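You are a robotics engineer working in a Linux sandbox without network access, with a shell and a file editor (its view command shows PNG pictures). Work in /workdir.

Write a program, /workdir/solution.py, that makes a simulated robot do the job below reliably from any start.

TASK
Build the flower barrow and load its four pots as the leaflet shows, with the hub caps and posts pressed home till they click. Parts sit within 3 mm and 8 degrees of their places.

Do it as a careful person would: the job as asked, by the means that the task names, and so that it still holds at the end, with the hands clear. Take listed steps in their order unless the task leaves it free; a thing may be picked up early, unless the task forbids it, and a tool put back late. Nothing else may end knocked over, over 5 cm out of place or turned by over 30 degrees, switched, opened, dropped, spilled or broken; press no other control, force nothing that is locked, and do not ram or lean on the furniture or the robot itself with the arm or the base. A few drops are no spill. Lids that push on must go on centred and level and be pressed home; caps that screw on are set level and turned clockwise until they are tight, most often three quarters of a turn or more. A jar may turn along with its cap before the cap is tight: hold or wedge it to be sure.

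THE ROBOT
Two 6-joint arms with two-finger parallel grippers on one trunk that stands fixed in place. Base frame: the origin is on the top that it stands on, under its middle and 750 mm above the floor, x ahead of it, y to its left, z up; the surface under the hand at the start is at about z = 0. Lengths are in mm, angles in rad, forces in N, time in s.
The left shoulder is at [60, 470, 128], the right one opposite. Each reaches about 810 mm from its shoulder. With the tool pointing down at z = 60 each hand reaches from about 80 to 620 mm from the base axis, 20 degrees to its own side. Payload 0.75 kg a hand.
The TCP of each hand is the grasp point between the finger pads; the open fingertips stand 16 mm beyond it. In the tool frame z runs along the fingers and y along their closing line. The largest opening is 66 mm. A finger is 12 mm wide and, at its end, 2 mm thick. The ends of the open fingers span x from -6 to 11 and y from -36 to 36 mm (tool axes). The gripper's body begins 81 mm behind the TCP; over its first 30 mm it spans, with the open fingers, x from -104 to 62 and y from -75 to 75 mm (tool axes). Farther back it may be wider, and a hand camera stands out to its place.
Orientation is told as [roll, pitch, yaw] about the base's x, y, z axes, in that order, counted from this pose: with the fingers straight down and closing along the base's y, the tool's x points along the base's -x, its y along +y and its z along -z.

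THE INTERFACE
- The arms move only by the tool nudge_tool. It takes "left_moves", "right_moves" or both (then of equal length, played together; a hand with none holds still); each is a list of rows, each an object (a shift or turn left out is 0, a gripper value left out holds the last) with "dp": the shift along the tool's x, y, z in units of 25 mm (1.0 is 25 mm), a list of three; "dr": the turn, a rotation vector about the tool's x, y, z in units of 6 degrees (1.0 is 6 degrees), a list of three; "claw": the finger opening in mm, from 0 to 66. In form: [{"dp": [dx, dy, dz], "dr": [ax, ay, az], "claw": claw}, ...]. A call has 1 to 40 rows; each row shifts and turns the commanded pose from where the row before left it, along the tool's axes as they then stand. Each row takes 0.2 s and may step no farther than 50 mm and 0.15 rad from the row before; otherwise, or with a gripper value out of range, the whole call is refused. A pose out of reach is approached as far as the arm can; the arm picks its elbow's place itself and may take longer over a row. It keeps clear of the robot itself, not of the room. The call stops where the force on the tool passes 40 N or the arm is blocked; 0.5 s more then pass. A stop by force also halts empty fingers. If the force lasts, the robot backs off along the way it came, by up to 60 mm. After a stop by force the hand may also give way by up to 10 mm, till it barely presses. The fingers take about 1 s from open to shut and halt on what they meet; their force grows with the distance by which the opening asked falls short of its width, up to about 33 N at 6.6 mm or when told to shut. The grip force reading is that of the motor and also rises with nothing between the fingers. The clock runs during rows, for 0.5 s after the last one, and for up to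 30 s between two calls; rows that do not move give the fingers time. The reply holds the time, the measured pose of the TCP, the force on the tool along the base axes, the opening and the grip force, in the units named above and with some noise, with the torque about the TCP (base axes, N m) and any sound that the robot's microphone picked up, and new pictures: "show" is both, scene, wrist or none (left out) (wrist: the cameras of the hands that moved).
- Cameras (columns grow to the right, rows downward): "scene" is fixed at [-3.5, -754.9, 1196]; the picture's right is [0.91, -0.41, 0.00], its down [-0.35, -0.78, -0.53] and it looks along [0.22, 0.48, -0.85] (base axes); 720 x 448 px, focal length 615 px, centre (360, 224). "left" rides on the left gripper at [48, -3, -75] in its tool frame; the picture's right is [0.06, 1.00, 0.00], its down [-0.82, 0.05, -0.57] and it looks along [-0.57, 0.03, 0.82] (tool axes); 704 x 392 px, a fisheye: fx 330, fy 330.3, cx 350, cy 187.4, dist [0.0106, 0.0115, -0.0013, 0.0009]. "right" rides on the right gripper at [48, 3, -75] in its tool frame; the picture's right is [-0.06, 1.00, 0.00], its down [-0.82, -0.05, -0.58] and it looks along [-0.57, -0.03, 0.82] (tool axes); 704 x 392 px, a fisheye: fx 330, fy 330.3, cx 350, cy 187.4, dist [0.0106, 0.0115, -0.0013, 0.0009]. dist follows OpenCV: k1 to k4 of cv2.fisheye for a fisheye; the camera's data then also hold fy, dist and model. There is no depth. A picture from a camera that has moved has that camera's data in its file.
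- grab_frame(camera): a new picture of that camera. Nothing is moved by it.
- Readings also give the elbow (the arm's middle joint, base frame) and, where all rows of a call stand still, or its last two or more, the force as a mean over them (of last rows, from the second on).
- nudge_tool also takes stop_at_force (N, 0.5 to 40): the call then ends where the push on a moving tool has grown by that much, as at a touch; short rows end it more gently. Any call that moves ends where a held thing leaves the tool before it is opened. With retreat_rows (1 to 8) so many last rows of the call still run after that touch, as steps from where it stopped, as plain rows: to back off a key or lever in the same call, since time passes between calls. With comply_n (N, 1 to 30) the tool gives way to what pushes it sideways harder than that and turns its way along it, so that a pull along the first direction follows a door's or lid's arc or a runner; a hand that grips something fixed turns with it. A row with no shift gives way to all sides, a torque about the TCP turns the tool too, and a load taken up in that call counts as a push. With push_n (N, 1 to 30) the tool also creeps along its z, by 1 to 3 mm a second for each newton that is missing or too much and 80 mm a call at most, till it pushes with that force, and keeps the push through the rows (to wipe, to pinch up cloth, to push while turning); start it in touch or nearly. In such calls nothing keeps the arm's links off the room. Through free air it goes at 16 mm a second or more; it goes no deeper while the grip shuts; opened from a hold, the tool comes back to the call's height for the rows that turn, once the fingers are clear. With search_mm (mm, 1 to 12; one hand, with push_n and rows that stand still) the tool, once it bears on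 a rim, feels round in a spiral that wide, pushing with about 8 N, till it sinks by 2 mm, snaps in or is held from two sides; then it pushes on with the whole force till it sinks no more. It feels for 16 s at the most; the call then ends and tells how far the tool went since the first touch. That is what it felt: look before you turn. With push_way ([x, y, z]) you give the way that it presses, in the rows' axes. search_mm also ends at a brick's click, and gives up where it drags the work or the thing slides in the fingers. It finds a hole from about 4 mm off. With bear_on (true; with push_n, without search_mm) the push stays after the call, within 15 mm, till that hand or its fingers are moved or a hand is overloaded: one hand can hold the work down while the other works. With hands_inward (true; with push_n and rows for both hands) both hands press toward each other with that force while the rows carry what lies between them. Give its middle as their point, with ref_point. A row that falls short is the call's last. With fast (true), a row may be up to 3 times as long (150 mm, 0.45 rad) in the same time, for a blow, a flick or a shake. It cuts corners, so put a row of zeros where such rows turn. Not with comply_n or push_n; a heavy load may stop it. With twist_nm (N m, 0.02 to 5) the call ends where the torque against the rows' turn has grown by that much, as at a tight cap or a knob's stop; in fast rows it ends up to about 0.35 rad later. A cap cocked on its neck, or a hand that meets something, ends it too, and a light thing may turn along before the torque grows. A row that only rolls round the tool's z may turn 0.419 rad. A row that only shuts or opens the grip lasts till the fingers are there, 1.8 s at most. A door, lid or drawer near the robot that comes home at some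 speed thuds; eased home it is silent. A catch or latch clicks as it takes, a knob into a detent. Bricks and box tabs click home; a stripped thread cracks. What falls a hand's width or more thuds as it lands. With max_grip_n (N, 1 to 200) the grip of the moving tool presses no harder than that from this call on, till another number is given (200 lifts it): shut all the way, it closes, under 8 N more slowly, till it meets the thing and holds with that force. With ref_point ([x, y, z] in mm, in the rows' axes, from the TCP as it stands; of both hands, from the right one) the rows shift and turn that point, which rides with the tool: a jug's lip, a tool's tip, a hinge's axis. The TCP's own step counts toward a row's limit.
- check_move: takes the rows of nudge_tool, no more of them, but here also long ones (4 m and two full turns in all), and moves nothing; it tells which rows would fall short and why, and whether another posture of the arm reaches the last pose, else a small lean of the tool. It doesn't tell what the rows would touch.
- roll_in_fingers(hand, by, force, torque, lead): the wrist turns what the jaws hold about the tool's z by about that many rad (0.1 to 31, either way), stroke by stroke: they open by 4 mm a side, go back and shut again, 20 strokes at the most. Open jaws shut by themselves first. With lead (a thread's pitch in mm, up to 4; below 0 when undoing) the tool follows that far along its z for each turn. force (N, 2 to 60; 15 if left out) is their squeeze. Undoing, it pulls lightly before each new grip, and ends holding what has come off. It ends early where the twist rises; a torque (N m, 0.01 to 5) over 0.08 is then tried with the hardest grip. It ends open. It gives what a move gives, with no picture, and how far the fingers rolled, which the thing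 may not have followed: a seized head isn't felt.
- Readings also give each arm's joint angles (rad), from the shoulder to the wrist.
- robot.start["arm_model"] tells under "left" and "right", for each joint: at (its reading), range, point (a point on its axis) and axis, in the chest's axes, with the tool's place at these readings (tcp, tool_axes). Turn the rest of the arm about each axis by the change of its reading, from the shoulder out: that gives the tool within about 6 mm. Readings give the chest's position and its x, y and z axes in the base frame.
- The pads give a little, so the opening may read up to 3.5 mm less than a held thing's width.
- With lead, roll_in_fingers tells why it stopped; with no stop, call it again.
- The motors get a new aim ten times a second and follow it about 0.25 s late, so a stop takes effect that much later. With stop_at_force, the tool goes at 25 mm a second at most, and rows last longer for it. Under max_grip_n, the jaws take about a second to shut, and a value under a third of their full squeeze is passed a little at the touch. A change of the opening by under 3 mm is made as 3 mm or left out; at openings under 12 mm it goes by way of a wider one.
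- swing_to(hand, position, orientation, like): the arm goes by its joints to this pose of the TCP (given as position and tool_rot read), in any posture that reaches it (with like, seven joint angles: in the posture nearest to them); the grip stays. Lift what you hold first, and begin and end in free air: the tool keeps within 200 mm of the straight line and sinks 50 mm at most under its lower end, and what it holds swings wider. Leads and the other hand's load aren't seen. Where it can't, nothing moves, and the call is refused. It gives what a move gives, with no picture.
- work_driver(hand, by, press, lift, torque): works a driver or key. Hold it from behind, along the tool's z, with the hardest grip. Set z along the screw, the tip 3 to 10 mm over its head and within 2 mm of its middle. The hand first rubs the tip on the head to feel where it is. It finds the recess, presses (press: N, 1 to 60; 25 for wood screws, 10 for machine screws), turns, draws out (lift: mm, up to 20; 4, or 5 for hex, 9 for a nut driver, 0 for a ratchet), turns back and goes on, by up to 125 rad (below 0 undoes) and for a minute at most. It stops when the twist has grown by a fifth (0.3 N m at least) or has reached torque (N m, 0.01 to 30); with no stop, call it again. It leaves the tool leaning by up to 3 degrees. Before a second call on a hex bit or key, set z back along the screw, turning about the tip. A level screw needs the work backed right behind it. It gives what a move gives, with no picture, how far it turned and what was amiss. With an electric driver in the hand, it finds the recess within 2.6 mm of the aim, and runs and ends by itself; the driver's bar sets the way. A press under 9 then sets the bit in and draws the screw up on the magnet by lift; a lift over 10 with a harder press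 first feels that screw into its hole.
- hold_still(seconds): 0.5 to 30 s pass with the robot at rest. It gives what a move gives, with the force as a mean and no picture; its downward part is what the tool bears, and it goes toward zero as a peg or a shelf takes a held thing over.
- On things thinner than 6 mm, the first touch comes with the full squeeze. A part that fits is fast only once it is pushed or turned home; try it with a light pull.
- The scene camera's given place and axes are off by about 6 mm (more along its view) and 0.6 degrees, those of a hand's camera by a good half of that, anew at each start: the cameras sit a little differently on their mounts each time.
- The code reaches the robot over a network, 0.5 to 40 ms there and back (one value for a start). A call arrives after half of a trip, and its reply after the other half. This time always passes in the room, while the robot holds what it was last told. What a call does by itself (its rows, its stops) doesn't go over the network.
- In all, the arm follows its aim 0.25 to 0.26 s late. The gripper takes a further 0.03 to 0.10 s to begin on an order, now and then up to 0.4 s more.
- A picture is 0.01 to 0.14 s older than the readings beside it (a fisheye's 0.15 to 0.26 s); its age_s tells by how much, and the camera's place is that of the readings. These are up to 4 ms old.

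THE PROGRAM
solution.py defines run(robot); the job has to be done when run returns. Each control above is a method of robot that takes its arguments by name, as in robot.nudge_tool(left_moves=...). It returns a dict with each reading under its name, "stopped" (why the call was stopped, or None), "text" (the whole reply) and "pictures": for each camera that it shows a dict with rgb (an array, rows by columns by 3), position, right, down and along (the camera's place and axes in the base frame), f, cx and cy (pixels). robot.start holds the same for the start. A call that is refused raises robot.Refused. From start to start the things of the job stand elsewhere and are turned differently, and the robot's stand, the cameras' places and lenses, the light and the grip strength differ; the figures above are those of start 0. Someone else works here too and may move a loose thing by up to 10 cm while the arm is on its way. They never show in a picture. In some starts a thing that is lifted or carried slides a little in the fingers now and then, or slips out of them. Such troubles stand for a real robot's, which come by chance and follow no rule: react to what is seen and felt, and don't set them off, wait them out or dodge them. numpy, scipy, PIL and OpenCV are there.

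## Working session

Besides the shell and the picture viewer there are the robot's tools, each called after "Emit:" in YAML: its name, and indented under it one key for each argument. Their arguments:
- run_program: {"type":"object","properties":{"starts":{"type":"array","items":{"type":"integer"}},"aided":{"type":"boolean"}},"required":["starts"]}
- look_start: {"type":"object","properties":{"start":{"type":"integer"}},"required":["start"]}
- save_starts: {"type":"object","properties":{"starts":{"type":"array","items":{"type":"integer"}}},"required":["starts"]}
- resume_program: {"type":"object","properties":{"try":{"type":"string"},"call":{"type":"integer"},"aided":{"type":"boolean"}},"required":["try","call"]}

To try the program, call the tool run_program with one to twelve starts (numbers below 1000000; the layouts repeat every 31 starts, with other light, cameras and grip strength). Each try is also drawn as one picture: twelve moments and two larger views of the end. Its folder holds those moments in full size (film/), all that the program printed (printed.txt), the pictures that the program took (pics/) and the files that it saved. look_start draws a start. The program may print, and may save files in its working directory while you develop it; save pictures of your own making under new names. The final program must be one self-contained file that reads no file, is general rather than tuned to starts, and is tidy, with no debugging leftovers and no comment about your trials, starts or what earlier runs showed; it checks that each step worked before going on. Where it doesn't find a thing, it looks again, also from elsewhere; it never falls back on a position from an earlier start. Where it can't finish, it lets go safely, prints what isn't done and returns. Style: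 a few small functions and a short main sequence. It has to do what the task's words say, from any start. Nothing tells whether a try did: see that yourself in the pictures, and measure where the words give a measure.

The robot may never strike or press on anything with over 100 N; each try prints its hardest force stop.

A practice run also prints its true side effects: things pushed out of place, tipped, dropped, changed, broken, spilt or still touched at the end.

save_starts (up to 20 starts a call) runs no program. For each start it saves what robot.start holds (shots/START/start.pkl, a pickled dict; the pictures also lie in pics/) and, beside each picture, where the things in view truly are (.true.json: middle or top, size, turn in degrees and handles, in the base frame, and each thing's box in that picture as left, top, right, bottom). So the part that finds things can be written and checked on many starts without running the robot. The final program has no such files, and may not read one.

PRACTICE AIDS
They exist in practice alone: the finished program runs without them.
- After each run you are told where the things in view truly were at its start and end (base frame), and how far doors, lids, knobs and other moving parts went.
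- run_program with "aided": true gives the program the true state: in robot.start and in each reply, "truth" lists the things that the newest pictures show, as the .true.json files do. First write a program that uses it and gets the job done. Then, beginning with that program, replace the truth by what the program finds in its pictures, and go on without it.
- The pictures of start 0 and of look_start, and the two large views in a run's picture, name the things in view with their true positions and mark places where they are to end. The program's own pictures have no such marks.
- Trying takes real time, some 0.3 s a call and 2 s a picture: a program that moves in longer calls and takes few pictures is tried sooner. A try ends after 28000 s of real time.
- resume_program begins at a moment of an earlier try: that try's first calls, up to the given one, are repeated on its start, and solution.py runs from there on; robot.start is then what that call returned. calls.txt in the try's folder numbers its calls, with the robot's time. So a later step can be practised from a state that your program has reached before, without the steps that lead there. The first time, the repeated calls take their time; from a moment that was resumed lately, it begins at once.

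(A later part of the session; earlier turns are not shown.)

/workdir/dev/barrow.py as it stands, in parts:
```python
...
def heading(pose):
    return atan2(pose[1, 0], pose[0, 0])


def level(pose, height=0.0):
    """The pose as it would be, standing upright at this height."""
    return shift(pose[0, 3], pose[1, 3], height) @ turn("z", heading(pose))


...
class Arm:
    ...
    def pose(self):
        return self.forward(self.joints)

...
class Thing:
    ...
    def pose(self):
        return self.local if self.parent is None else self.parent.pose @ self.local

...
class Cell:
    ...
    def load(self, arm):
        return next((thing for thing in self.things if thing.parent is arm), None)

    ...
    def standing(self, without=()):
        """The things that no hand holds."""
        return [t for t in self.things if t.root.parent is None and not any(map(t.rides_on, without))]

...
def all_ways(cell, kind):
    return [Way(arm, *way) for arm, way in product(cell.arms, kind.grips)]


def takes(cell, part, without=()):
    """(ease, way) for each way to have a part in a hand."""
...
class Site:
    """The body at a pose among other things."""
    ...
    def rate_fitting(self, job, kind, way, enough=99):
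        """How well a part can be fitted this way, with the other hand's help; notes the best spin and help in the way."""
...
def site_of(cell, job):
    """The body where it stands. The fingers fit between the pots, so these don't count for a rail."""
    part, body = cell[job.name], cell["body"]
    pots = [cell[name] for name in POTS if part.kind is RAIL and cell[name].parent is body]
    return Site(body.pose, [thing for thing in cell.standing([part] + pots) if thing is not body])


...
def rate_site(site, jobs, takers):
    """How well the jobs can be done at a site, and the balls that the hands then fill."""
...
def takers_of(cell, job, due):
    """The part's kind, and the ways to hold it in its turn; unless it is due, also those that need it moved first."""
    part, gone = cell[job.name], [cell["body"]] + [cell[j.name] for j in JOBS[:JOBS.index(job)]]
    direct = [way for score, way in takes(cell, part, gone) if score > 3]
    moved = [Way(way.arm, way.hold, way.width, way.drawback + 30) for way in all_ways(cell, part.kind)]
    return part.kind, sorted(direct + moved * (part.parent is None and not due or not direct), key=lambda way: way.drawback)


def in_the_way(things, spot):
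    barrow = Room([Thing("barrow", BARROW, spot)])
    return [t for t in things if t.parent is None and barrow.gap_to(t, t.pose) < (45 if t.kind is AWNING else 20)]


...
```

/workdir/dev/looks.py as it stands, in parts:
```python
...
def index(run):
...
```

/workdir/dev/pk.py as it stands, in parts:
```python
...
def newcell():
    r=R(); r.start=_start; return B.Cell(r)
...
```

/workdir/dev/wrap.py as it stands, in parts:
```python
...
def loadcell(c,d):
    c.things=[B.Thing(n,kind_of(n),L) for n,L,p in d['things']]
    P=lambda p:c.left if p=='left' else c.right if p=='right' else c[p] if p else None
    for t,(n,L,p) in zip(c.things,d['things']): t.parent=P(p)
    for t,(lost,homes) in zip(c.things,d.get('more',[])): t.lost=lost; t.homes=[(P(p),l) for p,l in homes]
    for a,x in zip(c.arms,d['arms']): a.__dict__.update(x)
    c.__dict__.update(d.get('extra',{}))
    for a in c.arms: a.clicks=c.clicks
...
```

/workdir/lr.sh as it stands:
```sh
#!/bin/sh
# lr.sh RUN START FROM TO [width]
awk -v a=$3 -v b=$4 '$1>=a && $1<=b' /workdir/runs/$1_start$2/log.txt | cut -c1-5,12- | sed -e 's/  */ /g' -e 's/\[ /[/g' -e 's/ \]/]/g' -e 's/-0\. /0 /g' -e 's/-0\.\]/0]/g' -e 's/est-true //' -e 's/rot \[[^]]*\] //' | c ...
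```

```bash
cd /workdir; ./lr.sh 027 120 196 250 190 | grep -v -E "relax" | head -110
```

```text
 196 move r 1 to [195.6 185.8 16.4] err [-0.9 0.2 -0.4] F [0.5 2.1 -1.2] w 17.0 
 197 move r 3 to [195.6 185.8 8.9] err [-0.4 -0.5 1.] F [-1.2 -2.7 4.1] w 17.0 
 197 withdraw right 24.0
 198 claw r 24.0 -> 24.0 F [0.2 -3.5 0.1]
 199 move r 4 to [188. 177.8 30.5] err [-0.2 -0.2 -1.1] F [0.3 5.7 -1.1] w 24.0 
 200 move r 4 to [176.6 166.4 62.7] err [-0.3 -0.3 -0.7] F [0.9 5.7 -1.1] w 24.0 
 201 move r 20 to [246.5 -420. 279.] err [-1.5 -1.4 1.6] F [2.3 0.3 0.5] w 24.0 
 201 take_hold left cap 1 [0 -6.8 20.8] 18
 202 move l 18 to [148.8 184.5 45.] err [-1.6 -2. -1.4] F [-0.1 -0.8 1.8] w 65.8 
 203 LOOK #50 left
 203 search cap 1 q 0.92 n 71 moved [1.3 2.4 0 0.1 0.1 -0.1] [[0 0.1 0] yaw -9.1 tilt 0.1/0]
 204 claw l 36 -> 35.8 F [0.3 -0.5 0.1]
 205 move l 4 to [186.8 183.2 28.8] err [-0.1 -0.4 0.] F [-0.6 -0.3 0.8] w 35.8 
 206 move l 2 to [197. 183.1 11.5] err [0.4 0.7 0.4] F [-1.3 -1.1 1.7] w 35.8 
 207 claw l 0 -> 17.0 F [-2. 0.1 4.6]
 208 move l 4 to [197.4 184.1 25.2] err [-0.3 -0.7 -0.8] F [0.1 1.8 -2.1] w 17.0 
 209 move l 3 to [197. 183.4 49.4] err [-0.7 0.3 -1.2] F [0.2 -0.2 -2.1] w 17.0 
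 210 move l 18 to [246.5 420. 279.] err [-2.4 1.1 -0.2] F [0.1 0. -2.9] w 16.8 
 210 touch right [-50.3 -0.3 71.]
 211 claw r 66 -> 65.5 F [2.1 -0.3 0.9]
 212 move r 15 to [173.9 17.2 132.] err [-1.7 -1. -1.4] F [-1.5 -4.7 -0.7] w 65.5 
 213 LOOK #51 right
 213 search body q 0.94 n 290 moved [0.4 -0.4 -0.1 -0.3 -0.7 -0.2] [[-2.6 -0.3 0.1] yaw 0.3 tilt 0.6/0]
 214 claw r 0 -> 0.0 F [1. -2.1 0.3]
 215 move r 6 to [187.7 21.1 66.8] err [-0.2 0.5 -1.7] F [-0.9 -0.7 1.4] w 0.0 
 216 move r 3 to [187.7 21.1 58.8] err [-0.2 0.6 2.] F [-2.1 1.1 9.7] w 0.0 
 217 PUSH r 29 moved [3.1 6.7 -0.1] F [-4.1 -8.8 30.8]
 217 approach
 218 !! stopped in row 12 (left hand): the held thing left the tool; the commanded pose is now the measured one heard: thud|stopped in row 12 (left hand): the held thing left the tool; the c
 218 move l 13 to [231.6 100.6 61.6] err [22.1 42. 45.6] F [1.4 0.2 1.9] w 0.0 
 218 TROUBLE the left arm was stopped in row 12 (left hand): the held thing left the tool; the commanded pose is now the measured one
 218 back_out
 218 -> back_out None offsets [-5.8 -76.7 66.7]
 218 recover
 221 claw l 0 -> 0.0 F [0.2 0.3 0.1]
 222 move l 2 to [261.7 155.4 152.6] err [0.1 0.4 -3.4] F [-0.7 0.4 -3.4] w 0.0 
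 223 claw l 66 -> 66.0 F [0.6 -1. -2.3]
 224 move r 2 to [180.4 26.2 109.7] err [-0.5 0.2 -2.1] F [0.3 -0.2 -1.6] w 0.0 
 225 claw r 66 -> 66.0 F [0.3 0.5 -2.5]
 226 move r 16 to [246.5 -420. 279.] err [0.7 0 0.3] F [2.1 1.3 0.8] w 66.0 
 227 move l 10 to [246.5 420. 279.] err [-0.5 0. 0.7] F [-0.1 -0.9 -2.7] w 66.0 
 227 survey body,cap 1
 228 move l 8 to [222.3 221.9 260.9] err [0.1 0.1 1.3] F [-0.8 1.8 -1.9] w 66.0 
 229 LOOK #52 left
 229 find body
 229 search body q 0.89 n 439 moved [-1.3 2.2 0 0. 0. -0.1] [[-3.3 0 0] yaw 0.2 tilt 0.0/0]
 229 -> found [230.9 -2.9 0] [[-3.3 0 0] yaw 0.2 tilt 0.0/0]
 229 find cap 1
 229 search cap 1 q 0.02 n 1 moved [-1.8 -3.2 0. 0. 0 -0.4] [[-2.7 29.7 -1.] yaw 22.4 tilt 0.0/135]
 229 detect cap 1 q 0.75 [243.9 99.1 14.6] on [[-4.3 0. 0.1] yaw -79.1 tilt 133.0/135]
 229 look_at cap 1
 230 move l 6 to [281.4 153.3 110.9] err [-1.3 2.2 -3.3] F [0.1 -0.4 1.9] w 66.0 
 231 LOOK #53 left
 231 detect cap 1 q 0.70 [243. 97. 14.6] on [[-4.4 -1.7 0.1] yaw -87.4 tilt 133.0/135]
 231 examine cap 1
 231 look_at cap 1
 232 move l 13 to [280.5 109.9 79.6] err [2.2 -1.2 -0.3] F [-2.1 2.2 0.6] w 66.0 
 233 LOOK #54 left
 233 look_at cap 1
 234 move l 3 to [255.6 116.5 56.] err [-0.6 0.2 -2.1] F [1.8 -3.4 -0.2] w 66.0 
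 235 LOOK #55 left
 235 look_at cap 1
 236 move l 8 to [261.8 127.2 58.1] err [0.2 0.2 0.2] F [-2. 1.1 -0.5] w 66.0 
 237 LOOK #56 left
 237 look_at cap 1
 238 move l 17 to [186.2 140.8 81.2] err [-1.7 0.6 -2.9] F [-0.4 -3.1 -0.8] w 66.0 
 239 LOOK #57 left
 239 -> examined q 0.76 [246. 98.5 14.6] [[-1.9 -0.4 0.1] yaw -82.7 tilt 133.0/135] 74/0.76/t133 73/0.76/t133 -1/0.50/t89 -12/0.43/t132 last -45/0.34/t180
 239 -> found [246. 98.5 14.6] [[-1.9 -0.4 0.1] yaw -82.7 tilt 133.0/135]
 239 === JOB cap 1 real 753s cpu 32s
 239 do_job cap 1
 239 make_way cap 1
 239 carry cap 1
 239 hand_over cap 1
 239 carry cap 1
 239 make_room
 239 TROUBLE there is no room to work on the barrow
 239 recover
 242 move l 2 to [165.9 156.1 117.4] err [1. 1.4 -1.3] F [1.1 -0.1 -3.6] w 66.0 
 243 claw l 66 -> 66.0 F [0.7 -0.6 -2.3]
 244 claw r 66 -> 66.0 F [-0.5 0.6 -0.6]
 245 move l 12 to [246.5 420. 279.] err [-2.4 1.2 0.7] F [0.4 -0.9 -1.8] w 66.0 
 245 survey body,cap 1
 246 move l 8 to [165.2 212.8 313.9] err [-0.4 2.1 1.4] F [-0.8 2.5 -3.1] w 66.0 
 247 LOOK #58 left
 247 find body
 247 search body q 0.89 n 422 moved [-0.9 -0.4 0 0. 0. -0.1] [[-4.3 0.1 0] yaw 0.1 tilt 0.0/0]
 247 -> found [229.9 -2.8 0] [[-4.3 0.1 0] yaw 0.1 tilt 0.0/0]
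 247 find cap 1
 247 search cap 1 q 0.64 n 28 moved [-3.1 -0.1 1.8 0.3 0.5 0.5] [[-5.3 0.4 0.1] yaw 75.1 tilt 133.0/135]
 247 detect cap 1 q 0.76 [241.5 101.4 0] on [[-3.5 -2.6 -1.] yaw -31.5 tilt 0.0/135]
 247 look_at cap 1
 248 move l 10 to [236.9 89. 108.8] err [0.3 -0.9 -1.] F [-2.1 5. -0.5] w 66.0 
 249 LOOK #59 left
 249 detect cap 1 q 0.79 [244.1 98.8 14.6] on [[-3.5 0.1 0.1] yaw -85.4 tilt 133.0/135]
 249 examine cap 1
 249 look_at cap 1
 250 move l 30 to [301.8 124.4 71.5] err [0.7 0.3 -1.3] F [1.5 -0.9 0.9] w 66.0 
```

```bash
cd /workdir; ls runs/027_start120 | head -40; cat dev/looks.py | head -60; cat dev/pk.py | head -40; cat dev/sol_dev.py
```

```text
calls.txt
film
film.png
log.txt
o
pics
printed.txt
solution.py
state_139.pkl
state_183.pkl
state_239.pkl
state_257.pkl
state_275.pkl
state_293.pkl
state_313.pkl
state_332.pkl
state_354.pkl
state_396.pkl
state_423.pkl
state_448.pkl
state_474.pkl
state_504.pkl
state_534.pkl
state_569.pkl
state_607.pkl
state_662.pkl
state_681.pkl
state_711.pkl
state_732.pkl
state_755.pkl
state_778.pkl
state_99.pkl
"""index of the saved looks of a run: (start, n, job index, context stack, arm)"""
import os; os.environ['OMP_NUM_THREADS']='1'; os.environ['OPENBLAS_NUM_THREADS']='1'
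import glob,re,pk,barrow as B
def index(run):
    out=[]
    for d in sorted(glob.glob(f'/workdir/runs/{run}_start*')):
        s=d.split('start')[-1]; job=None; stack={}
        for l in open(d+'/log.txt'):
            m=re.match(r' *\d+ +[\d.]+ ( *)(.*)',l)
            if not m: continue
            depth,txt=len(m[1])//2,m[2]
            if txt.startswith('=== JOB'): job=txt[8:].split(' real')[0]
            elif txt.startswith('LOOK'): out.append((s,int(txt.split()[1][1:]),job,[stack.get(k,'') for k in range(depth)]))
            elif txt: stack[depth]=txt.split()[0]
    return out
def load(run,s,n,job):
    cell,arm,view,d=pk.load(pk.path(run,s,n)); names=[j.name for j in B.JOBS]
    cell.done=B.JOBS[:names.index(job)] if job else []
    return cell,arm,view,d
import pickle,glob,cv2,numpy as np
import barrow as B, wrap
class R: pass
_start=pickle.load(open('/workdir/shots/0/start.pkl','rb'))
def newcell():
    r=R(); r.start=_start; return B.Cell(r)
def viewof(arm,pic,pose=None):
    hands=arm.mate.hand_shape(arm.mate.joints).include(B.fingers_shape(arm.width),arm.pose)
    v=B.View(pic,arm.pose@arm.mount if pose is None else pose,hands); v.picture=pic; return v
def load(f):
    d=pickle.load(open(f,'rb')); pic=dict(d['pic']); pic['rgb']=cv2.imdecode(pic['rgb'],1)
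    cell=newcell(); wrap.loadcell(cell,d['cell'])
    arm=cell.left if d['arm']=='left' else cell.right
    view=viewof(arm,pic); view.truth=wrap.S.truth=d['truth']
    for a in cell.arms: a.view=view
    return cell,arm,view,d
def path(run,start,n): return '/workdir/runs/%s_start%s/o/%03d.pkl'%(run,start,n)
def survey_views(run,s,ns,calibrated=True):
    good=load(path(run,s,21))[0]; out=[]
    for n in ns:
        cell,arm,view,d=load(path(run,s,n))
        if calibrated:
            for a,g in zip(cell.arms,good.arms): a.offsets=g.offsets
        v=viewof(arm,view.picture); v.truth=d['truth']; out.append(v)
    return out
def show(view,items,crop=None,scale=2):
    img=cv2.resize(view.picture['rgb'][...,::-1],None,fx=scale,fy=scale,interpolation=cv2.INTER_CUBIC)
    for shape,pose,cover,col in items:
        for p in B.Edges(view,shape,pose,cover).pixels(pose): cv2.circle(img,(int(((p[0]+.5)*scale-.5)*8),int(((p[1]+.5)*scale-.5)*8)),8,col,-1,cv2.LINE_AA,3)
    return img if crop is None else img[crop[1]*scale:crop[3]*scale,crop[0]*scale:crop[2]*scale]
import sys; sys.path.insert(0,'/workdir/dev')
import wrap, barrow as B
def run(robot): wrap.guarded(robot, lambda r: wrap.build_on(B.Cell(r)), 3000, 1400)
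```

```bash
cd /workdir; cat src/d_arm.py | cut -c1-170; cat dev/wrap.py | cut -c1-200 | head -230
```

```text
# ---------------------------------------------------------------- the arms

DOWN = np.diag([-1.0, 1, -1, 1])
PINCH = np.array([3.5, 0, 11])
UPPER_ARM, CRANK, FOREARM, HAND, OPEN = 305.94, 0.1974, 300.0, 200.0, 66
LOWEST = np.array([-2.9, -1.7, 0.45, -2.9, 0.28, -2.95])
HIGHEST = np.array([2.9, 1.15, 3.0, 2.9, 2.12, 2.95])
STIFFNESS = np.array([300.0, 300, 300, 140, 140, 100])
HAND_BALLS = np.array(
    [(x, y, -93, 20) for x in (-12, 12) for y in np.linspace(-66, 66, 7)]
    + [(x, y, z, 20) for x, z in ((-96, -114), (-74, -126), (-46, -128)) for y in (-12, 12)]
    + [(51, 0, -86, 19), (32, 0, -92, 12), (-8, 0, -124, 36), (0, 0, -160, 42), (0, 0, -200, 48)], float)


def grip(pinch, tilt=0.0):
    """The tool's pose that pinches at this point along y; with a tilt it comes from -x, camera low."""
    return shift(*pinch) @ spin("y", -tilt) @ DOWN @ shift(*-PINCH)


@cache
def hand_balls(opening):
    """Balls (x, y, z, radius) that cover the hand with a little to spare."""
    balls = [HAND_BALLS]
    for side, depth in product(SIDES, (15.5, 10, 3, -6, -17, -30, -45, -62)):
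        a, b, c, d = np.array(finger_section(depth, opening, side))
        corners = [a, b, c, d] + [(a + b) / 2, (c + d) / 2, (b + d) / 2] * (depth < 0)
        balls.append(np.c_[corners, np.full(len(corners), 1.5 + (15.5 - depth) / 20)])
    return np.vstack(balls)


def move_balls(pose, balls):
    moved = balls.copy()
    moved[:, :3] = apply(pose, balls[:, :3])
    return moved


def foot_gap(tool):
    """How much nearer the robot lets a hand come to its feet."""
    x, y, z = apply(tool, [(0, 27, -72), (0, -27, -72)]).T
    return norm(np.c_[x - 60, abs(y) - 470, np.maximum(z - 35, 0)]).min() - 158


def comfort(joints):
    """How far the joints are from the ends of their useful ranges."""
    return -1.0 if joints is None else min((joints - LOWEST).min(), (HIGHEST - joints).min())


class Arm:
    """One arm. Its joints and pose are the true ones: the readings plus the calibrated offsets."""

    parent = None

    def __init__(self, robot, name, clicks):
        self.robot, self.name, self.side = robot, name, 1 if name == "right" else -1
        self.shoulder = np.array([60, -470 * self.side, 128.0])
        self.offsets, self.learnt = np.zeros(6), np.zeros((2, 6))
        self.mount = shift(48, 3 * self.side, -75) @ spin("z", 3.35 * self.side) @ spin("y", -35.06) @ spin("z", 90)
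        self.mate = self.aim = self.wanted = self.view = None
        self.claw, self.clicks, self.shunned = OPEN, clicks, []
        self.read(robot.start)

    def links(self, joints):
        """The elbow's place and the tool's pose."""
        q = joints * [self.side, 1, 1, self.side, 1, self.side]
        elbow = shift(*self.shoulder) @ turn("z", q[0]) @ turn("y", q[1]) @ shift(60, 0, 300)
        wrist = elbow @ turn("y", q[2]) @ shift(z=FOREARM) @ turn("z", q[3]) @ turn("y", q[4])
        return elbow[:3, 3], wrist @ turn("z", q[5]) @ shift(z=HAND)

    def forward(self, joints):
        return self.links(joints)[1]

    def backward(self, pose):
        """The joint angles for a tool pose, or None if it is too far."""
        x, y, z = pose[:3, 3] - HAND * pose[:3, 2] - self.shoulder
        far = hypot(x, y, z)
        if not 60 < far < UPPER_ARM + FOREARM - 0.5:
            return None
        waist = atan2(y, x)
        shoulder = atan2(hypot(x, y), z) - acos((UPPER_ARM ** 2 + far ** 2 - FOREARM ** 2) / (2 * UPPER_ARM * far)) - CRANK
        elbow = pi - acos((UPPER_ARM ** 2 + FOREARM ** 2 - far ** 2) / (2 * UPPER_ARM * FOREARM)) + CRANK
        rest = turn("y", -shoulder - elbow) @ turn("z", -waist) @ pose
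        return np.array([self.side * waist, shoulder, elbow, self.side * atan2(rest[1, 2], rest[0, 2]),
                         acos(max(-1, min(1, rest[2, 2]))), self.side * atan2(rest[2, 1], -rest[2, 0])])

    def jacobian(self, joints):
        """The tool's shift and turn, in its own axes, for each joint's turn."""
        back = inverse(self.forward(joints))
        return np.column_stack([untwist(back @ self.forward(joints + d)) * 1e4 for d in np.eye(6) * 1e-4])

    def balls(self, joints, hand):
        """Balls that cover the forearm and, given in the tool's axes, the hand and its load."""
        elbow, tool = self.links(joints)
        wrist = tool[:3, 3] - HAND * tool[:3, 2]
        forearm = wrist + np.outer(np.linspace(0.15, 1, 6), elbow - wrist)
        return np.vstack([move_balls(tool, hand), np.c_[forearm, [48, 42, 38, 38, 42, 55]]])

    def filled(self, tools, opening):
        """The balls that the arm fills at these tool poses."""
        return np.vstack([self.balls(self.backward(tool), hand_balls(min(OPEN, round(opening)))) for tool in tools])

    def read(self, reply):
        roll, pitch, yaw = reply[self.name + "_tool_rot"]
        self.told = shift(*reply[self.name + "_position"]) @ turn("z", yaw) @ turn("y", pitch) @ turn("x", roll) @ DOWN
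        self.posture = list(reply[self.name + "_joint angles"])
        self.raw = np.delete(self.posture, 2)
        finer = self.backward(self.told)
        if finer is not None and abs(finer - self.raw).max() < 0.02:
            self.raw = finer
        self.width = reply[self.name + "_grip_width"]

    def call(self, control, **arguments):
        """Calls the robot, and takes in the readings of both arms and what was heard."""
        try:
            reply = getattr(self.robot, control)(**arguments)
        except self.robot.Refused as refusal:
            raise Trouble(f"a move of the {self.name} arm was refused: {refusal}") from refusal
        heard = " ".join(line for line in reply["text"].splitlines() if "heard" in line)
        self.clicks += [self.name] * (heard.count("snap") + heard.count("click"))
        del self.clicks[:heard.count("pop")]
        fault = reply["stopped"] or "out of reach" in reply["text"] and "short of its goal"
        for arm in self, self.mate:
            arm.read(reply)
            arm.aim = None if fault else arm.aim
        if fault:
            raise Trouble(f"the {self.name} arm was {fault}")
        return reply

    @property
    def joints(self):
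        return self.raw + self.offsets

    @property
    def pose(self):
        return self.forward(self.joints)

    def slack(self, joints):
        """How far the aim has to lead each joint against its friction, when it turns down and when up."""
        elbow, tool = self.links(joints)
        load = 0.0083 * norm((elbow - self.shoulder)[:2]) + 0.0132 * norm((tool[:3, 3] - HAND * tool[:3, 2] - self.shoulder)[:2])
        return self.learnt + np.array([[-3, -12 - 4.2 * load, -14, -3, -4, -3], [3, -2, 2, 3, 3, 3]]) / 1000

    def relax(self):
        """Stops pressing and stays where it is, with an aim that is known."""
        self.aim, self.wanted = self.forward(self.raw + self.slack(self.joints).mean(0)), None
        rot = self.aim @ DOWN
        angles = [atan2(rot[2, 1], rot[2, 2]), atan2(-rot[2, 0], hypot(rot[0, 0], rot[1, 0])), heading(rot)]
        try:
            self.call("swing_to", hand=self.name, position=self.aim[:3, 3].tolist(), orientation=angles, like=self.posture)
        except Trouble:
            self.aim = self.told

    def send(self, aims, rest=2, **options):
        """Plays rows through these aims for the motors, then rests."""
        rows = []
        for aim in aims:
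            step = untwist(inverse(self.aim) @ aim)
            count = int(max(norm(step[:3]) / 48, norm(step[3:]) / 0.145)) + 1
            for _ in range(count):
                rows.append({"dp": (step[:3] / count / 25).tolist(), "dr": (np.degrees(step[3:]) / count / 6).tolist()})
                self.aim = self.aim @ twist(step / count)
                step[:3] = step[:3] @ twist(step / count)[:3, :3]
        rows += [{} for _ in range(rest)]
        for first in range(0, len(rows), 40):
            reply = self.call("nudge_tool", **{self.name + "_moves": rows[first:first + 40]}, **options)
        return reply

    def follow(self, path, free=True, **options):
        """Leads the joints through a path, making up for their friction; in free air it learns that friction."""
        if self.aim is None:
            self.relax()
        aims, before = [], self.joints if free or self.wanted is None else self.wanted
        for joints in path:
            down, up = self.slack(joints)
            way = np.clip((joints - before) / 0.0006, -1, 1)
            lead = (up + down) / 2 + way * (up - down) / 2 - self.offsets
            aims += [self.forward(before + lead)] * (not aims) + [self.forward(joints + lead)]
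            before = joints
        self.wanted = None
        self.send(aims, **options)
        if free and apart(self.pose, self.forward(before)) > 30:
            raise Trouble(f"the {self.name} arm has met something")
        if free:
            lesson = np.clip(before - self.joints, -0.012, 0.012) * np.array([0.45 - 0.2 * way, 0.45 + 0.2 * way])
            self.learnt = np.clip(self.learnt + lesson, -0.025, 0.025)

    def strained(self, pose, force, point=PINCH):
        """The joint angles to aim for so as to press with this force at a point of the tool."""
        joints, push = self.backward(pose), force @ pose[:3, :3]
        if comfort(joints) < -0.07:
            raise Trouble(f"the {self.name} arm can't reach its work")
        return joints + self.jacobian(joints).T @ np.concatenate([push, np.cross(point, push)]) / 1000 / STIFFNESS

    def press(self, steps, point=PINCH):
        """Goes through (pose, force) steps in touch with something."""
        path = [self.strained(pose, force, point) for pose, force in steps]
        self.follow(path, free=False)
        self.wanted = path[-1]

    def push(self, way, force, rows=10, **options):
        """Creeps along a direction till the tool pushes with this force."""
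        self.aim = None
        self.send([], rows, push_n=force, push_way=(way @ self.told[:3, :3]).tolist(), **options)

    def line(self, goal, step=12.0):
        """The joints along the straight way to a pose."""
        start = self.pose
        change = untwist(inverse(start) @ goal)
        count = int(max(norm(change[:3]) / step, norm(change[3:]) / 0.08)) + 1
        path = [self.backward(start @ twist(change * (i + 1) / count)) for i in range(count)]
        if min(map(comfort, path)) < -0.07 or abs(np.diff([self.joints] + path, axis=0)).max() > 0.5:
            raise Trouble(f"the {self.name} arm can't go straight to its goal")
        if (move_balls(goal, HAND_BALLS) @ [0, 0, 1, -1]).min() < -3:
            raise Trouble(f"the {self.name} hand would meet the table")
        return path

    def slide(self, goal, step=12.0, **options):
        return self.follow(self.line(goal, step), **options)

    def settle(self, goal, tolerance, tries=3, points=(PINCH,), lax=np.zeros(3)):
        """Goes to a pose in free air and corrects till these points are near their places; along lax it matters less."""
        for _ in range(tries):
            errors = apply(self.pose, points) - apply(goal, points)
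            if norm(errors - 0.6 * np.outer(errors @ lax, lax)).max() < tolerance:
                return
            self.slide(goal)

    def set_claw(self, opening):
        self.claw = opening
        self.call("nudge_tool", **{self.name + "_moves": [{"claw": float(opening)}, {}, {}]})

    def hand_shape(self, joints):
        """The hand and the forearm, as they block the other hand's sight."""
        shape = Shape().include(fingers_shape(self.width), self.forward(joints))
        for *centre, radius in self.balls(joints, HAND_BALLS):
            shape.solid(centre + radius * np.vstack([np.eye(3), -np.eye(3)]) * 1.3, DARK)
        return shape

    def look(self):
        picture = self.send([], show="wrist")["pictures"][self.name]
        hands = self.mate.hand_shape(self.mate.joints).include(fingers_shape(self.width), self.pose)
        self.view = View(picture, self.pose @ self.mount, hands)
        return self.view


"""dev harness: tracing, overlays, truth comparison, state dumps"""
import os; os.environ['OMP_NUM_THREADS']='1'; os.environ['OPENBLAS_NUM_THREADS']='1'
import sys,time,pickle,traceback,json,numpy as np,cv2
import barrow as B
from base import watchdog
np.set_printoptions(precision=1,suppress=True,linewidth=200)
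class S: calls=0; t=0; depth=0; truth=[]; n=0; cell=None; f=None; t0=time.time(); view=None; last={}; quiet=0; troubles=[]; failed=[]; done=[]; pecks=[]; drops=[]
def log(*a):
    if S.f is None: S.f=open('log.txt','a'); os.makedirs('o',exist_ok=True)
    print('%4d %6.1f '%(S.calls,S.t)+'  '*S.depth+' '.join(str(x) for x in a),file=S.f,flush=True)
DROP={}; RNG=np.random.default_rng(); HELD={}
def maybe_drop(f,n,k):
    """dev only: lets go of a carried part in mid-move, as a slip would"""
    if n!='nudge_tool' or not DROP or not S.cell or 'push_n' in k: return None
    for arm in S.cell.arms:
        rows=k.get(arm.name+'_moves'); load=S.cell.load(arm)
        if not rows or not load or not DROP.get(load.name): continue
        long=[i for i,r in enumerate(rows) if 'dp' in r and B.norm(np.array(r['dp']))>0.4]
        left=HELD.setdefault(load.name,int(RNG.integers(1,26)))
        if len(long)<3: continue
        if left>=len(long): HELD[load.name]-=len(long); continue
        i=long[left]; rows=[dict(r) for r in rows[:i+3]]; rows[i]['claw']=min(66.,arm.width+9); DROP[load.name]-=1; del HELD[load.name]
        a=f(**{arm.name+'_moves':rows}); o=f(**{arm.name+'_moves':[{},{},{'claw':0.},{},{}]}); S.calls+=1
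        o['stopped']='stopped: DROPPED the %s at %s'%(load.name,np.array(a[arm.name+'_position'])); S.drops.append(load.name); return o
class Proxy:
    def __init__(s,r): s.r=r; s.start=r.start; s.Refused=r.Refused
    def __getattr__(s,n):
        if n.startswith('__') or n=='r': raise AttributeError(n)
        f=getattr(s.r,n)
        def call(**k):
            if S.calls>S.limit: raise KeyboardInterrupt('call limit')
            o=maybe_drop(f,n,k) or f(**k); S.calls+=1; S.t=o.get('t',S.t); S.last=o
            if o.get('pictures'): S.truth=o.get('truth') or []
            extra=[l for l in o['text'].split('\n') if not l.startswith(('left_','right_','t:','chest','left joints','right joints'))]
            if o.get('stopped') or any(w in o['text'].lower() for w in ('click','sound','thud','short','heard')): log('!!',o.get('stopped'),'|'.join(extra)[:400])
            return o
        return call
    def __getstate__(s): return {}
CENTRE={id(B.BODY):((21,0,27),'barrow body'),id(B.BLOCK):((0,0,10),'drilled block'),id(B.WHEEL):((0,0,0),'pink wheel'),id(B.CAP):((0,0,8),'hub cap'),id(B.LEAFLET):((96,0,132),'leaflet'),
 id(B.RAIL):((0,0,8.2),'picket rail'),id(B.POST):((0,0,54),'awning post'),id(B.AWNING):((0,0,11.5),'striped awning'),id(B.SIGN):((0,0,7.5),'shop sign')}
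for n,k in B.POTS.items(): CENTRE[id(k)]=((0,0,25),n.replace(' ',' flower '))
def true_of(t):
    if id(t.kind) not in CENTRE: return None
    c,n=CENTRE[id(t.kind)]; p=B.apply(t.pose,c); c=[x for x in S.truth if n in x['name']]
    if not c: return None
    x=min(c,key=lambda x:B.norm(np.array(x['centre'])-p)); return p,x
def cmp(t):
    r=true_of(t)
    if r is None: return ''
    p,x=r; m=180 if t.kind is not B.BODY else 360
    return ' [est-true %s yaw %.1f tilt %.1f/%s]'%(p-x['centre'],(np.degrees(B.heading(t.pose))-x['yaw']-90*(t.kind is B.LEAFLET)+m/2)%m-m/2,np.degrees(np.arccos(np.clip(t.pose[2,2],-1,1))),x.get('til
def six(P): v=B.untwist(P); return np.r_[v[:3],np.degrees(v[3:])]
def nm(a):
    if isinstance(a,(B.Thing,B.Arm,B.Job)): return a.name
    if isinstance(a,np.ndarray) and a.shape==(4,4): return str(a[:3,3])
    if isinstance(a,(int,float,str)): return str(a)[:12]
    if isinstance(a,list) and a and isinstance(a[0],B.Thing): return ','.join(t.name for t in a)
    return ''
def trace(name,after=None,owner=B):
    if not hasattr(owner,name): return
    f=getattr(owner,name)
    def g(*a,**k):
        log(name,*[x for x in map(nm,a) if x]); S.depth+=1
        try:
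            r=f(*a,**k)
            if after: after(r,*a)
            return r
        except B.Trouble as e:
            if not hasattr(e,'logged'): e.logged=1; log('TROUBLE',e); S.troubles.append('%d:%s'%(S.calls,str(e)[4:50]))
            raise
        finally: S.depth-=1
    setattr(owner,name,g)
def draw(view,shape,pose,cover,col):
    if not hasattr(view,'img'): return
    try: e=B.Edges(view,shape,pose,cover)
    except Exception: return
    for p in e.pixels(pose): cv2.circle(view.img,(int((p[0]*2+.5)*8),int((p[1]*2+.5)*8)),8,col,-1,cv2.LINE_AA,3)
    cv2.imwrite('o/%03d.jpg'%view.n,view.img,[cv2.IMWRITE_JPEG_QUALITY,85])
def dumpcell():
    c=S.cell; pn=lambda p:getattr(p,'name',None)
    return dict(things=[(t.name,t.local,pn(t.parent)) for t in c.things],more=[(t.lost,[(pn(p),l) for p,l in t.homes]) for t in c.things],
        arms=[{k:v for k,v in a.__dict__.items() if k not in('robot','view','mate')} for a in c.arms],extra={k:v for k,v in c.__dict__.items() if k not in('things','arms','left','right','robot','done'
def kind_of(n): return B.POTS[n] if n in B.POTS else B.UNSEEN if n=='unknown' else getattr(B,[w for w in n.split() if isinstance(getattr(B,w.upper(),0),B.Kind)][0].upper())
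def loadcell(c,d):
    c.things=[B.Thing(n,kind_of(n),L) for n,L,p in d['things']]
    P=lambda p:c.left if p=='left' else c.right if p=='right' else c[p] if p else None
    for t,(n,L,p) in zip(c.things,d['things']): t.parent=P(p)
    for t,(lost,homes) in zip(c.things,d.get('more',[])): t.lost=lost; t.homes=[(P(p),l) for p,l in homes]
    for a,x in zip(c.arms,d['arms']): a.__dict__.update(x)
    c.__dict__.update(d.get('extra',{}))
    for a in c.arms: a.clicks=c.clicks
def force(arm): return np.array(S.last.get(arm.name+'_force',(0,0,0)))
def install(limit=2500):
    S.limit=limit
    _V=B.View.__init__
    def V(s,picture,*a): _V(s,picture,*a); s.picture=picture
    B.View.__init__=V
    _look=B.Arm.look
    def look(s,*a,**k):
        v=_look(s,*a,**k); S.n+=1; v.n=S.n; S.view=v; v.truth=S.truth
        v.img=cv2.resize(v.picture['rgb'][...,::-1],None,fx=2,fy=2,interpolation=cv2.INTER_CUBIC)
        log('LOOK #%d'%v.n,s.name); cv2.imwrite('o/%03d.jpg'%v.n,v.img,[cv2.IMWRITE_JPEG_QUALITY,85])
        pic=dict(v.picture); pic['rgb']=cv2.imencode('.png',pic['rgb'])[1]
        pickle.dump(dict(pic=pic,pose=v.pose,arm=s.name,cell=dumpcell(),truth=S.truth,call=S.calls),open('o/%03d.pkl'%v.n,'wb')); return v
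    B.Arm.look=look
    _follow=B.Arm.follow
    def follow(s,path,*a,**k):
        try: return _follow(s,path,*a,**k)
        finally:
            g=getattr(s,'goal',None); G=g[0] if g else s.forward(path[-1]); log('move',s.name[0],len(path),'to',B.apply(G,B.PINCH),'err',B.apply(s.pose,B.PINCH)-B.apply(G,B.PINCH),'rot',six(B.inverse(
    B.Arm.follow=follow
    _claw=B.Arm.set_claw
    def claw(s,w,**k): _claw(s,w,**k); log('claw',s.name[0],w,'->',s.width,'F',force(s))
    B.Arm.set_claw=claw
    def sighted(f):
        def g(cell,view,thing,*a,**k):
            before=thing.pose; r=f(cell,view,thing,*a,**k)
            if S.quiet: return r
            P=S.fit.pose
            log(f.__name__,thing.name,'q %.2f n %d'%(S.fit.quality,S.fit.count),'moved',six(B.inverse(before)@P),cmp(B.Thing('',thing.kind,P)))
            draw(view,cell.figure(thing),P,cell.cover(view,cell.riders(thing)),(0,255,255) if thing.parent in cell.arms else (0,0,255)); return r
        return g
    for n in ('search','sight_load'): setattr(B,n,sighted(getattr(B,n)))
    _sr=B.sight_rail
    def sr(cell,view,t):
        before=t.pose; r=_sr(cell,view,t); log('sight_rail',r,'moved',six(B.inverse(before)@t.pose),cmp(t)); draw(view,t.kind.shape,t.pose,cell.cover(view,[t]),(0,255,255)); return r
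    B.sight_rail=sr
    _bf=B.best_fit
    def bf(*a,**k): S.fit=_bf(*a,**k); return S.fit
    B.best_fit=bf
    _detect=B.detect
    _bo=B.borne_out
    def bo(cell,views,t,pose):
        S.quiet=1
        try: r=_bo(cell,views,t,pose)
        finally: S.quiet=0
        S.hyp.append('%d/%.2f/t%d'%(r[0],r[1],np.degrees(np.arccos(np.clip(r[2][2,2],-1,1))))); S.views=views; return r
    B.borne_out=bo; S.hyp=[]
    def examined(q,cell,t):
        log('-> examined q %.2f'%q,t.pose[:3,3],cmp(t),*sorted(S.hyp[:-1],key=lambda h:-int(h.split('/')[0]))[:4],'last',S.hyp[-1]); S.hyp=[]
        for v in S.views: draw(v,t.kind.shape,t.pose,cell.cover(v,cell.riders(t)),(255,0,0))
    trace('examine',examined)
    def detect(cell,views,t,*a):
        S.quiet=1
        try: q=_detect(cell,views,t,*a)
        finally: S.quiet=0
        keep=S.truth; S.truth=[x for v in views for x in v.truth]
        log('detect',t.name,'q %.2f %s on %s'%(q,t.pose[:3,3],nm(t.parent)),cmp(t)); S.truth=keep; return q
    B.detect=detect
    def offs(s):
        if S.fitting and S.fitting.part.parent is s: log('   offsets',*S.fitting.offsets(),'mateF',force(s.mate))
    _press=B.Arm.press
    def press(s,steps,*a):
        s.goal=steps[-1]
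        try: _press(s,steps,*a)
        finally: s.goal=None
        offs(s)
    B.Arm.press=press; S.fitting=None
    _push=B.Arm.push
    def push(s,way,f,*a,**k):
        p=s.pose
        try: _push(s,way,f,*a,**k)
        finally: log('PUSH',s.name[0],f,'moved',B.apply(s.pose,B.PINCH)-B.apply(p,B.PINCH),'rot',six(B.inverse(p)@s.pose)[3:],'F',force(s)); offs(s)
    B.Arm.push=push
    _relax=B.Arm.relax
    def relax(s):
        p=s.pose; _relax(s); log('relax',s.name[0],'moved',B.apply(s.pose,B.PINCH)-B.apply(p,B.PINCH),'F',force(s),'REFUSED' if s.aim is s.told else '')
    B.Arm.relax=relax
    def after(n):
        def g(r,s,*a):
            S.fitting=s; log('->',n,r,'offsets',*s.offsets())
            if n=='peck': S.pecks.append(s.part.name[0].upper() if r else s.part.name[0])
        return g
    for n in ('peck','push_home','look','witness','approach','home','back_out','watch'): trace(n,after(n),B.Fitting)
    for n in TRACED: trace(n)
    trace('find',lambda r,cell,views,t:log('->','LOST' if t.lost else 'found',t.pose[:3,3],cmp(t)))
    trace('calibrate_mount',lambda r,arm:log('mount',six(B.inverse(B.Arm(arm.robot,arm.name,[]).mount)@arm.mount)))
    trace('solve_offsets',lambda r,cell,*a:log('misfit %.1f'%r,cell.left.offsets*1000,cell.right.offsets*1000,cmp(cell['body'])))
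    trace('do_job',lambda r,cell,j:S.done.append(j.name)); _job=B.do_job
    def job(cell,j,*a):
        pickle.dump(dict(cell=dumpcell(),call=S.calls),open('state_%d.pkl'%S.calls,'wb'))
        log('=== JOB',j.name,'real %.0fs cpu %.0fs'%(time.time()-S.t0,time.process_time())); return _job(cell,j,*a)
    B.do_job=job
    _cell=B.Cell.__init__
    def cell(s,r): _cell(s,r); S.cell=s
    B.Cell.__init__=cell
TRACED='press_posts calibrate_joints take_hold withdraw make_room make_way carry set_down touch press_till_click survey recover hand_over look_at shed'.split()
FORCE_PRESS=False
def build_on(cell,first=0):
    """dev main: goes on after a job that fails"""
    if not first:
        B.get_ready(cell); B.persist(cell,lambda:B.make_room(cell,B.JOBS)); B.match_caps(cell)
    for job in B.JOBS[first:]:
        try: B.persist(cell,lambda:B.do_job(cell,job))
        except Exception as e:
            S.failed.append(job.name); log('GIVE UP',job.name)
            if not isinstance(e,B.Trouble): log(traceback.format_exc()); print('BUG',repr(e)[:150])
            if len(S.failed)>2: return
            B.draw_back(cell); B.empty_hands(cell); B.recover(cell)
        cell.done.append(job)
        if job.name=='sign' and FORCE_PRESS and not S.failed and len(cell.clicks)>=4 and int(S.t)%4==0: log('FORCED'); cell.clicks.clear(); B.press_posts(cell); cell.clicks[:]=['x']*4
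        B.persist(cell,lambda:B.press_posts(cell))
        if len(cell.clicks)!=B.Fitting(cell,job).clicks: print('CLICKS',job.name,len(cell.clicks))
        cell.clicks[:]=['x']*B.Fitting(cell,job).clicks
        for a in cell.arms: a.shunned.clear()
def guarded(robot,f,sec=3000,limit=2500):
    watchdog(sec); install(limit)
    try: f(Proxy(robot)); res='END'
    except BaseException as e: res='EXC '+repr(e)[:200]; log(traceback.format_exc())
    print(res,'| jobs',len(S.done),'failed',S.failed,'calls',S.calls,'looks',S.n,'t %.0f real %.0f cpu %.0f'%(S.t,time.time()-S.t0,time.process_time()))
    print('pecks',''.join(S.pecks)); print('drops',S.drops); print('troubles',[t for t in S.troubles if 'DROPPED' not in t and 'was stopped: DR' not in t][:10])
```

```bash
cd /workdir/dev; cat > t40.py <<'E'
import os; os.environ['OMP_NUM_THREADS']='1'; os.environ['OPENBLAS_NUM_THREADS']='1'
import sys,pickle,time,numpy as np,pk,wrap,barrow as B
np.set_printoptions(precision=1,suppress=True,linewidth=200)
def state(run,s,call,job):
    d=pickle.load(open(f'/workdir/runs/{run}_start{s}/state_{call}.pkl','rb')); c=pk.newcell(); wrap.loadcell(c,d['cell'])
    names=[j.name for j in B.JOBS]; c.done=B.JOBS[:names.index(job)]; return c,B.JOBS[names.index(job)]
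if __name__=='__main__':
    c,job=state('027',120,239,'cap 1'); part=c['cap 1']
    for t in c.things: print(t.name,t.pose[:3,3],np.degrees(B.heading(t.pose)).round(),getattr(t.parent,'name',None))
    print(part.pose)
    for without in [],[c['body']]:
        print([(round(s,1),w.arm.name,w.drawback) for s,w in B.takes(c,part,without)])
    print('body takes',[(round(s,1),w.arm.name,w.drawback) for s,w in B.takes(c,c['body'])])
    site=B.site_of(c,job)
    print([(round(site.rate_fitting(job,part.kind,w,15),1),w.arm.name,w.drawback) for w in B.all_ways(c,part.kind)][:30])
    jobs=B.JOBS[B.JOBS.index(job):]
    takers={j.name:B.takers_of(c,j,j is jobs[0]) for j in jobs}
    things=c.standing([c['body']]); spot=B.level(c['body'].pose)
    print([t.name for t in B.in_the_way(things,spot)])
    for j in jobs: print(j.name,len(takers[j.name][1]),B.rate_site(B.Site(spot,things),[j],takers)[0])
E
timeout 200 python t40.py 2>&1 | cut -c1-600 | head -70
```

```text
body [230.9  -2.9  -0. ] -32.0 None
block [363.5 325.7  -1. ] -92.0 None
awning [ 338.6 -371.2    0.6] 80.0 None
leaflet [470.7   4.5   0. ] -0.0 None
white pot [  68.2 -114.2   -0.9] 15.0 None
blue pot [ 180.5 -190.7   -3.7] 63.0 None
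yellow pot [ 336.7 -192.1   -1.6] -44.0 None
purple pot [402.4  34.6  -0.7] -46.0 None
cap 2 [ 145.9 -245.9   -0.5] 7.0 None
cap 1 [246.   98.5  14.6] -151.0 None
wheel 1 [213.8  73.9  30. ] -32.0 body
wheel 2 [154.5 -21.8  30. ] -32.0 body
rail 1 [288.4 327.9  18.6] -92.0 block
rail 2 [333.4 326.6  18.8] -92.0 block
post 1 [388.3 325.1  19.2] -92.0 block
post 2 [389.9 380.   19. ] -92.0 block
sign [386.8 273.1  19.3] -92.0 block
foot [ 60. 470.   0.] 0.0 None
foot [  60. -470.    0.] 0.0 None
stand [0. 0. 0.] 0.0 None
[[ -0.9  -0.3  -0.4 246. ]
 [ -0.5   0.6   0.6  98.5]
 [  0.    0.7  -0.7  14.6]
 [  0.    0.    0.    1. ]]
[]
[(np.float64(31.5), 'left', 30.0), (np.float64(23.8), 'left', 48.0), (np.float64(23.2), 'left', 80.4), (np.float64(25.8), 'right', 30.0), (np.float64(25.5), 'right', 48.0)]
body takes [(np.float64(31.5), 'left', 0.0), (np.float64(28.3), 'left', 2.4), (np.float64(31.4), 'left', 2.4), (np.float64(31.2), 'left', 4.8), (np.float64(31.5), 'left', 0.0), (np.float64(31.4), 'left', 2.4), (np.float64(30.6), 'left', 2.4), (np.float64(31.2), 'left', 4.8), (np.float64(21.8), 'left', 4.8), (np.float64(31.5), 'right', 0.0), (np.float64(31.4), 'right', 2.4), (np.float64(27.6), 'right', 2.4), (np.float64(29.2), 'right', 4.8), (np.float64(18.2), 'right', 0.0), (np.float64(19.3), 'right', 2.4), (np.float64(21.5), 'right', 4.8)]
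[(np.float64(16.9), 'left', 0.0), (np.float64(15.2), 'left', 0.8), (np.float64(19.5), 'left', 1.6), (-1.0, 'left', 5.0), (-1.0, 'left', 7.4), (-1.0, 'left', 7.4), (-1.0, 'left', 9.8), (np.float64(20.8), 'left', 9.8), (-1.0, 'left', 12.0), (np.float64(20.6), 'left', 12.0), (-1.0, 'left', 30.0), (-1.0, 'left', 48.0), (-1.0, 'left', 40.0), (-1.0, 'left', 76.0), (-1.0, 'left', 44.4), (-1.0, 'left', 71.6), (-1.0, 'left', 44.4), (-1.0, 'left', 80.4), (-1.0, 'right', 0.0), (-1.0, 'right', 0.8), (-1.0, 'right', 1.6), (-1.0, 'right', 5.0), (-1.0, 'right', 7.4), (-1.0, 'right', 7.4), (-1.0, 'right', 9.8
['cap 1']
cap 1 5 -99
cap 2 46 23.941875218219906
white pot 39 47.25
blue pot 36 47.25
yellow pot 34 47.25
purple pot 39 44.4034668587785
rail 1 9 47.25
rail 2 5 43.17360747050456
post 1 7 47.25
post 2 7 40.17681383493613
awning 113 40.635549533191856
sign 15 43.94095228417204
```

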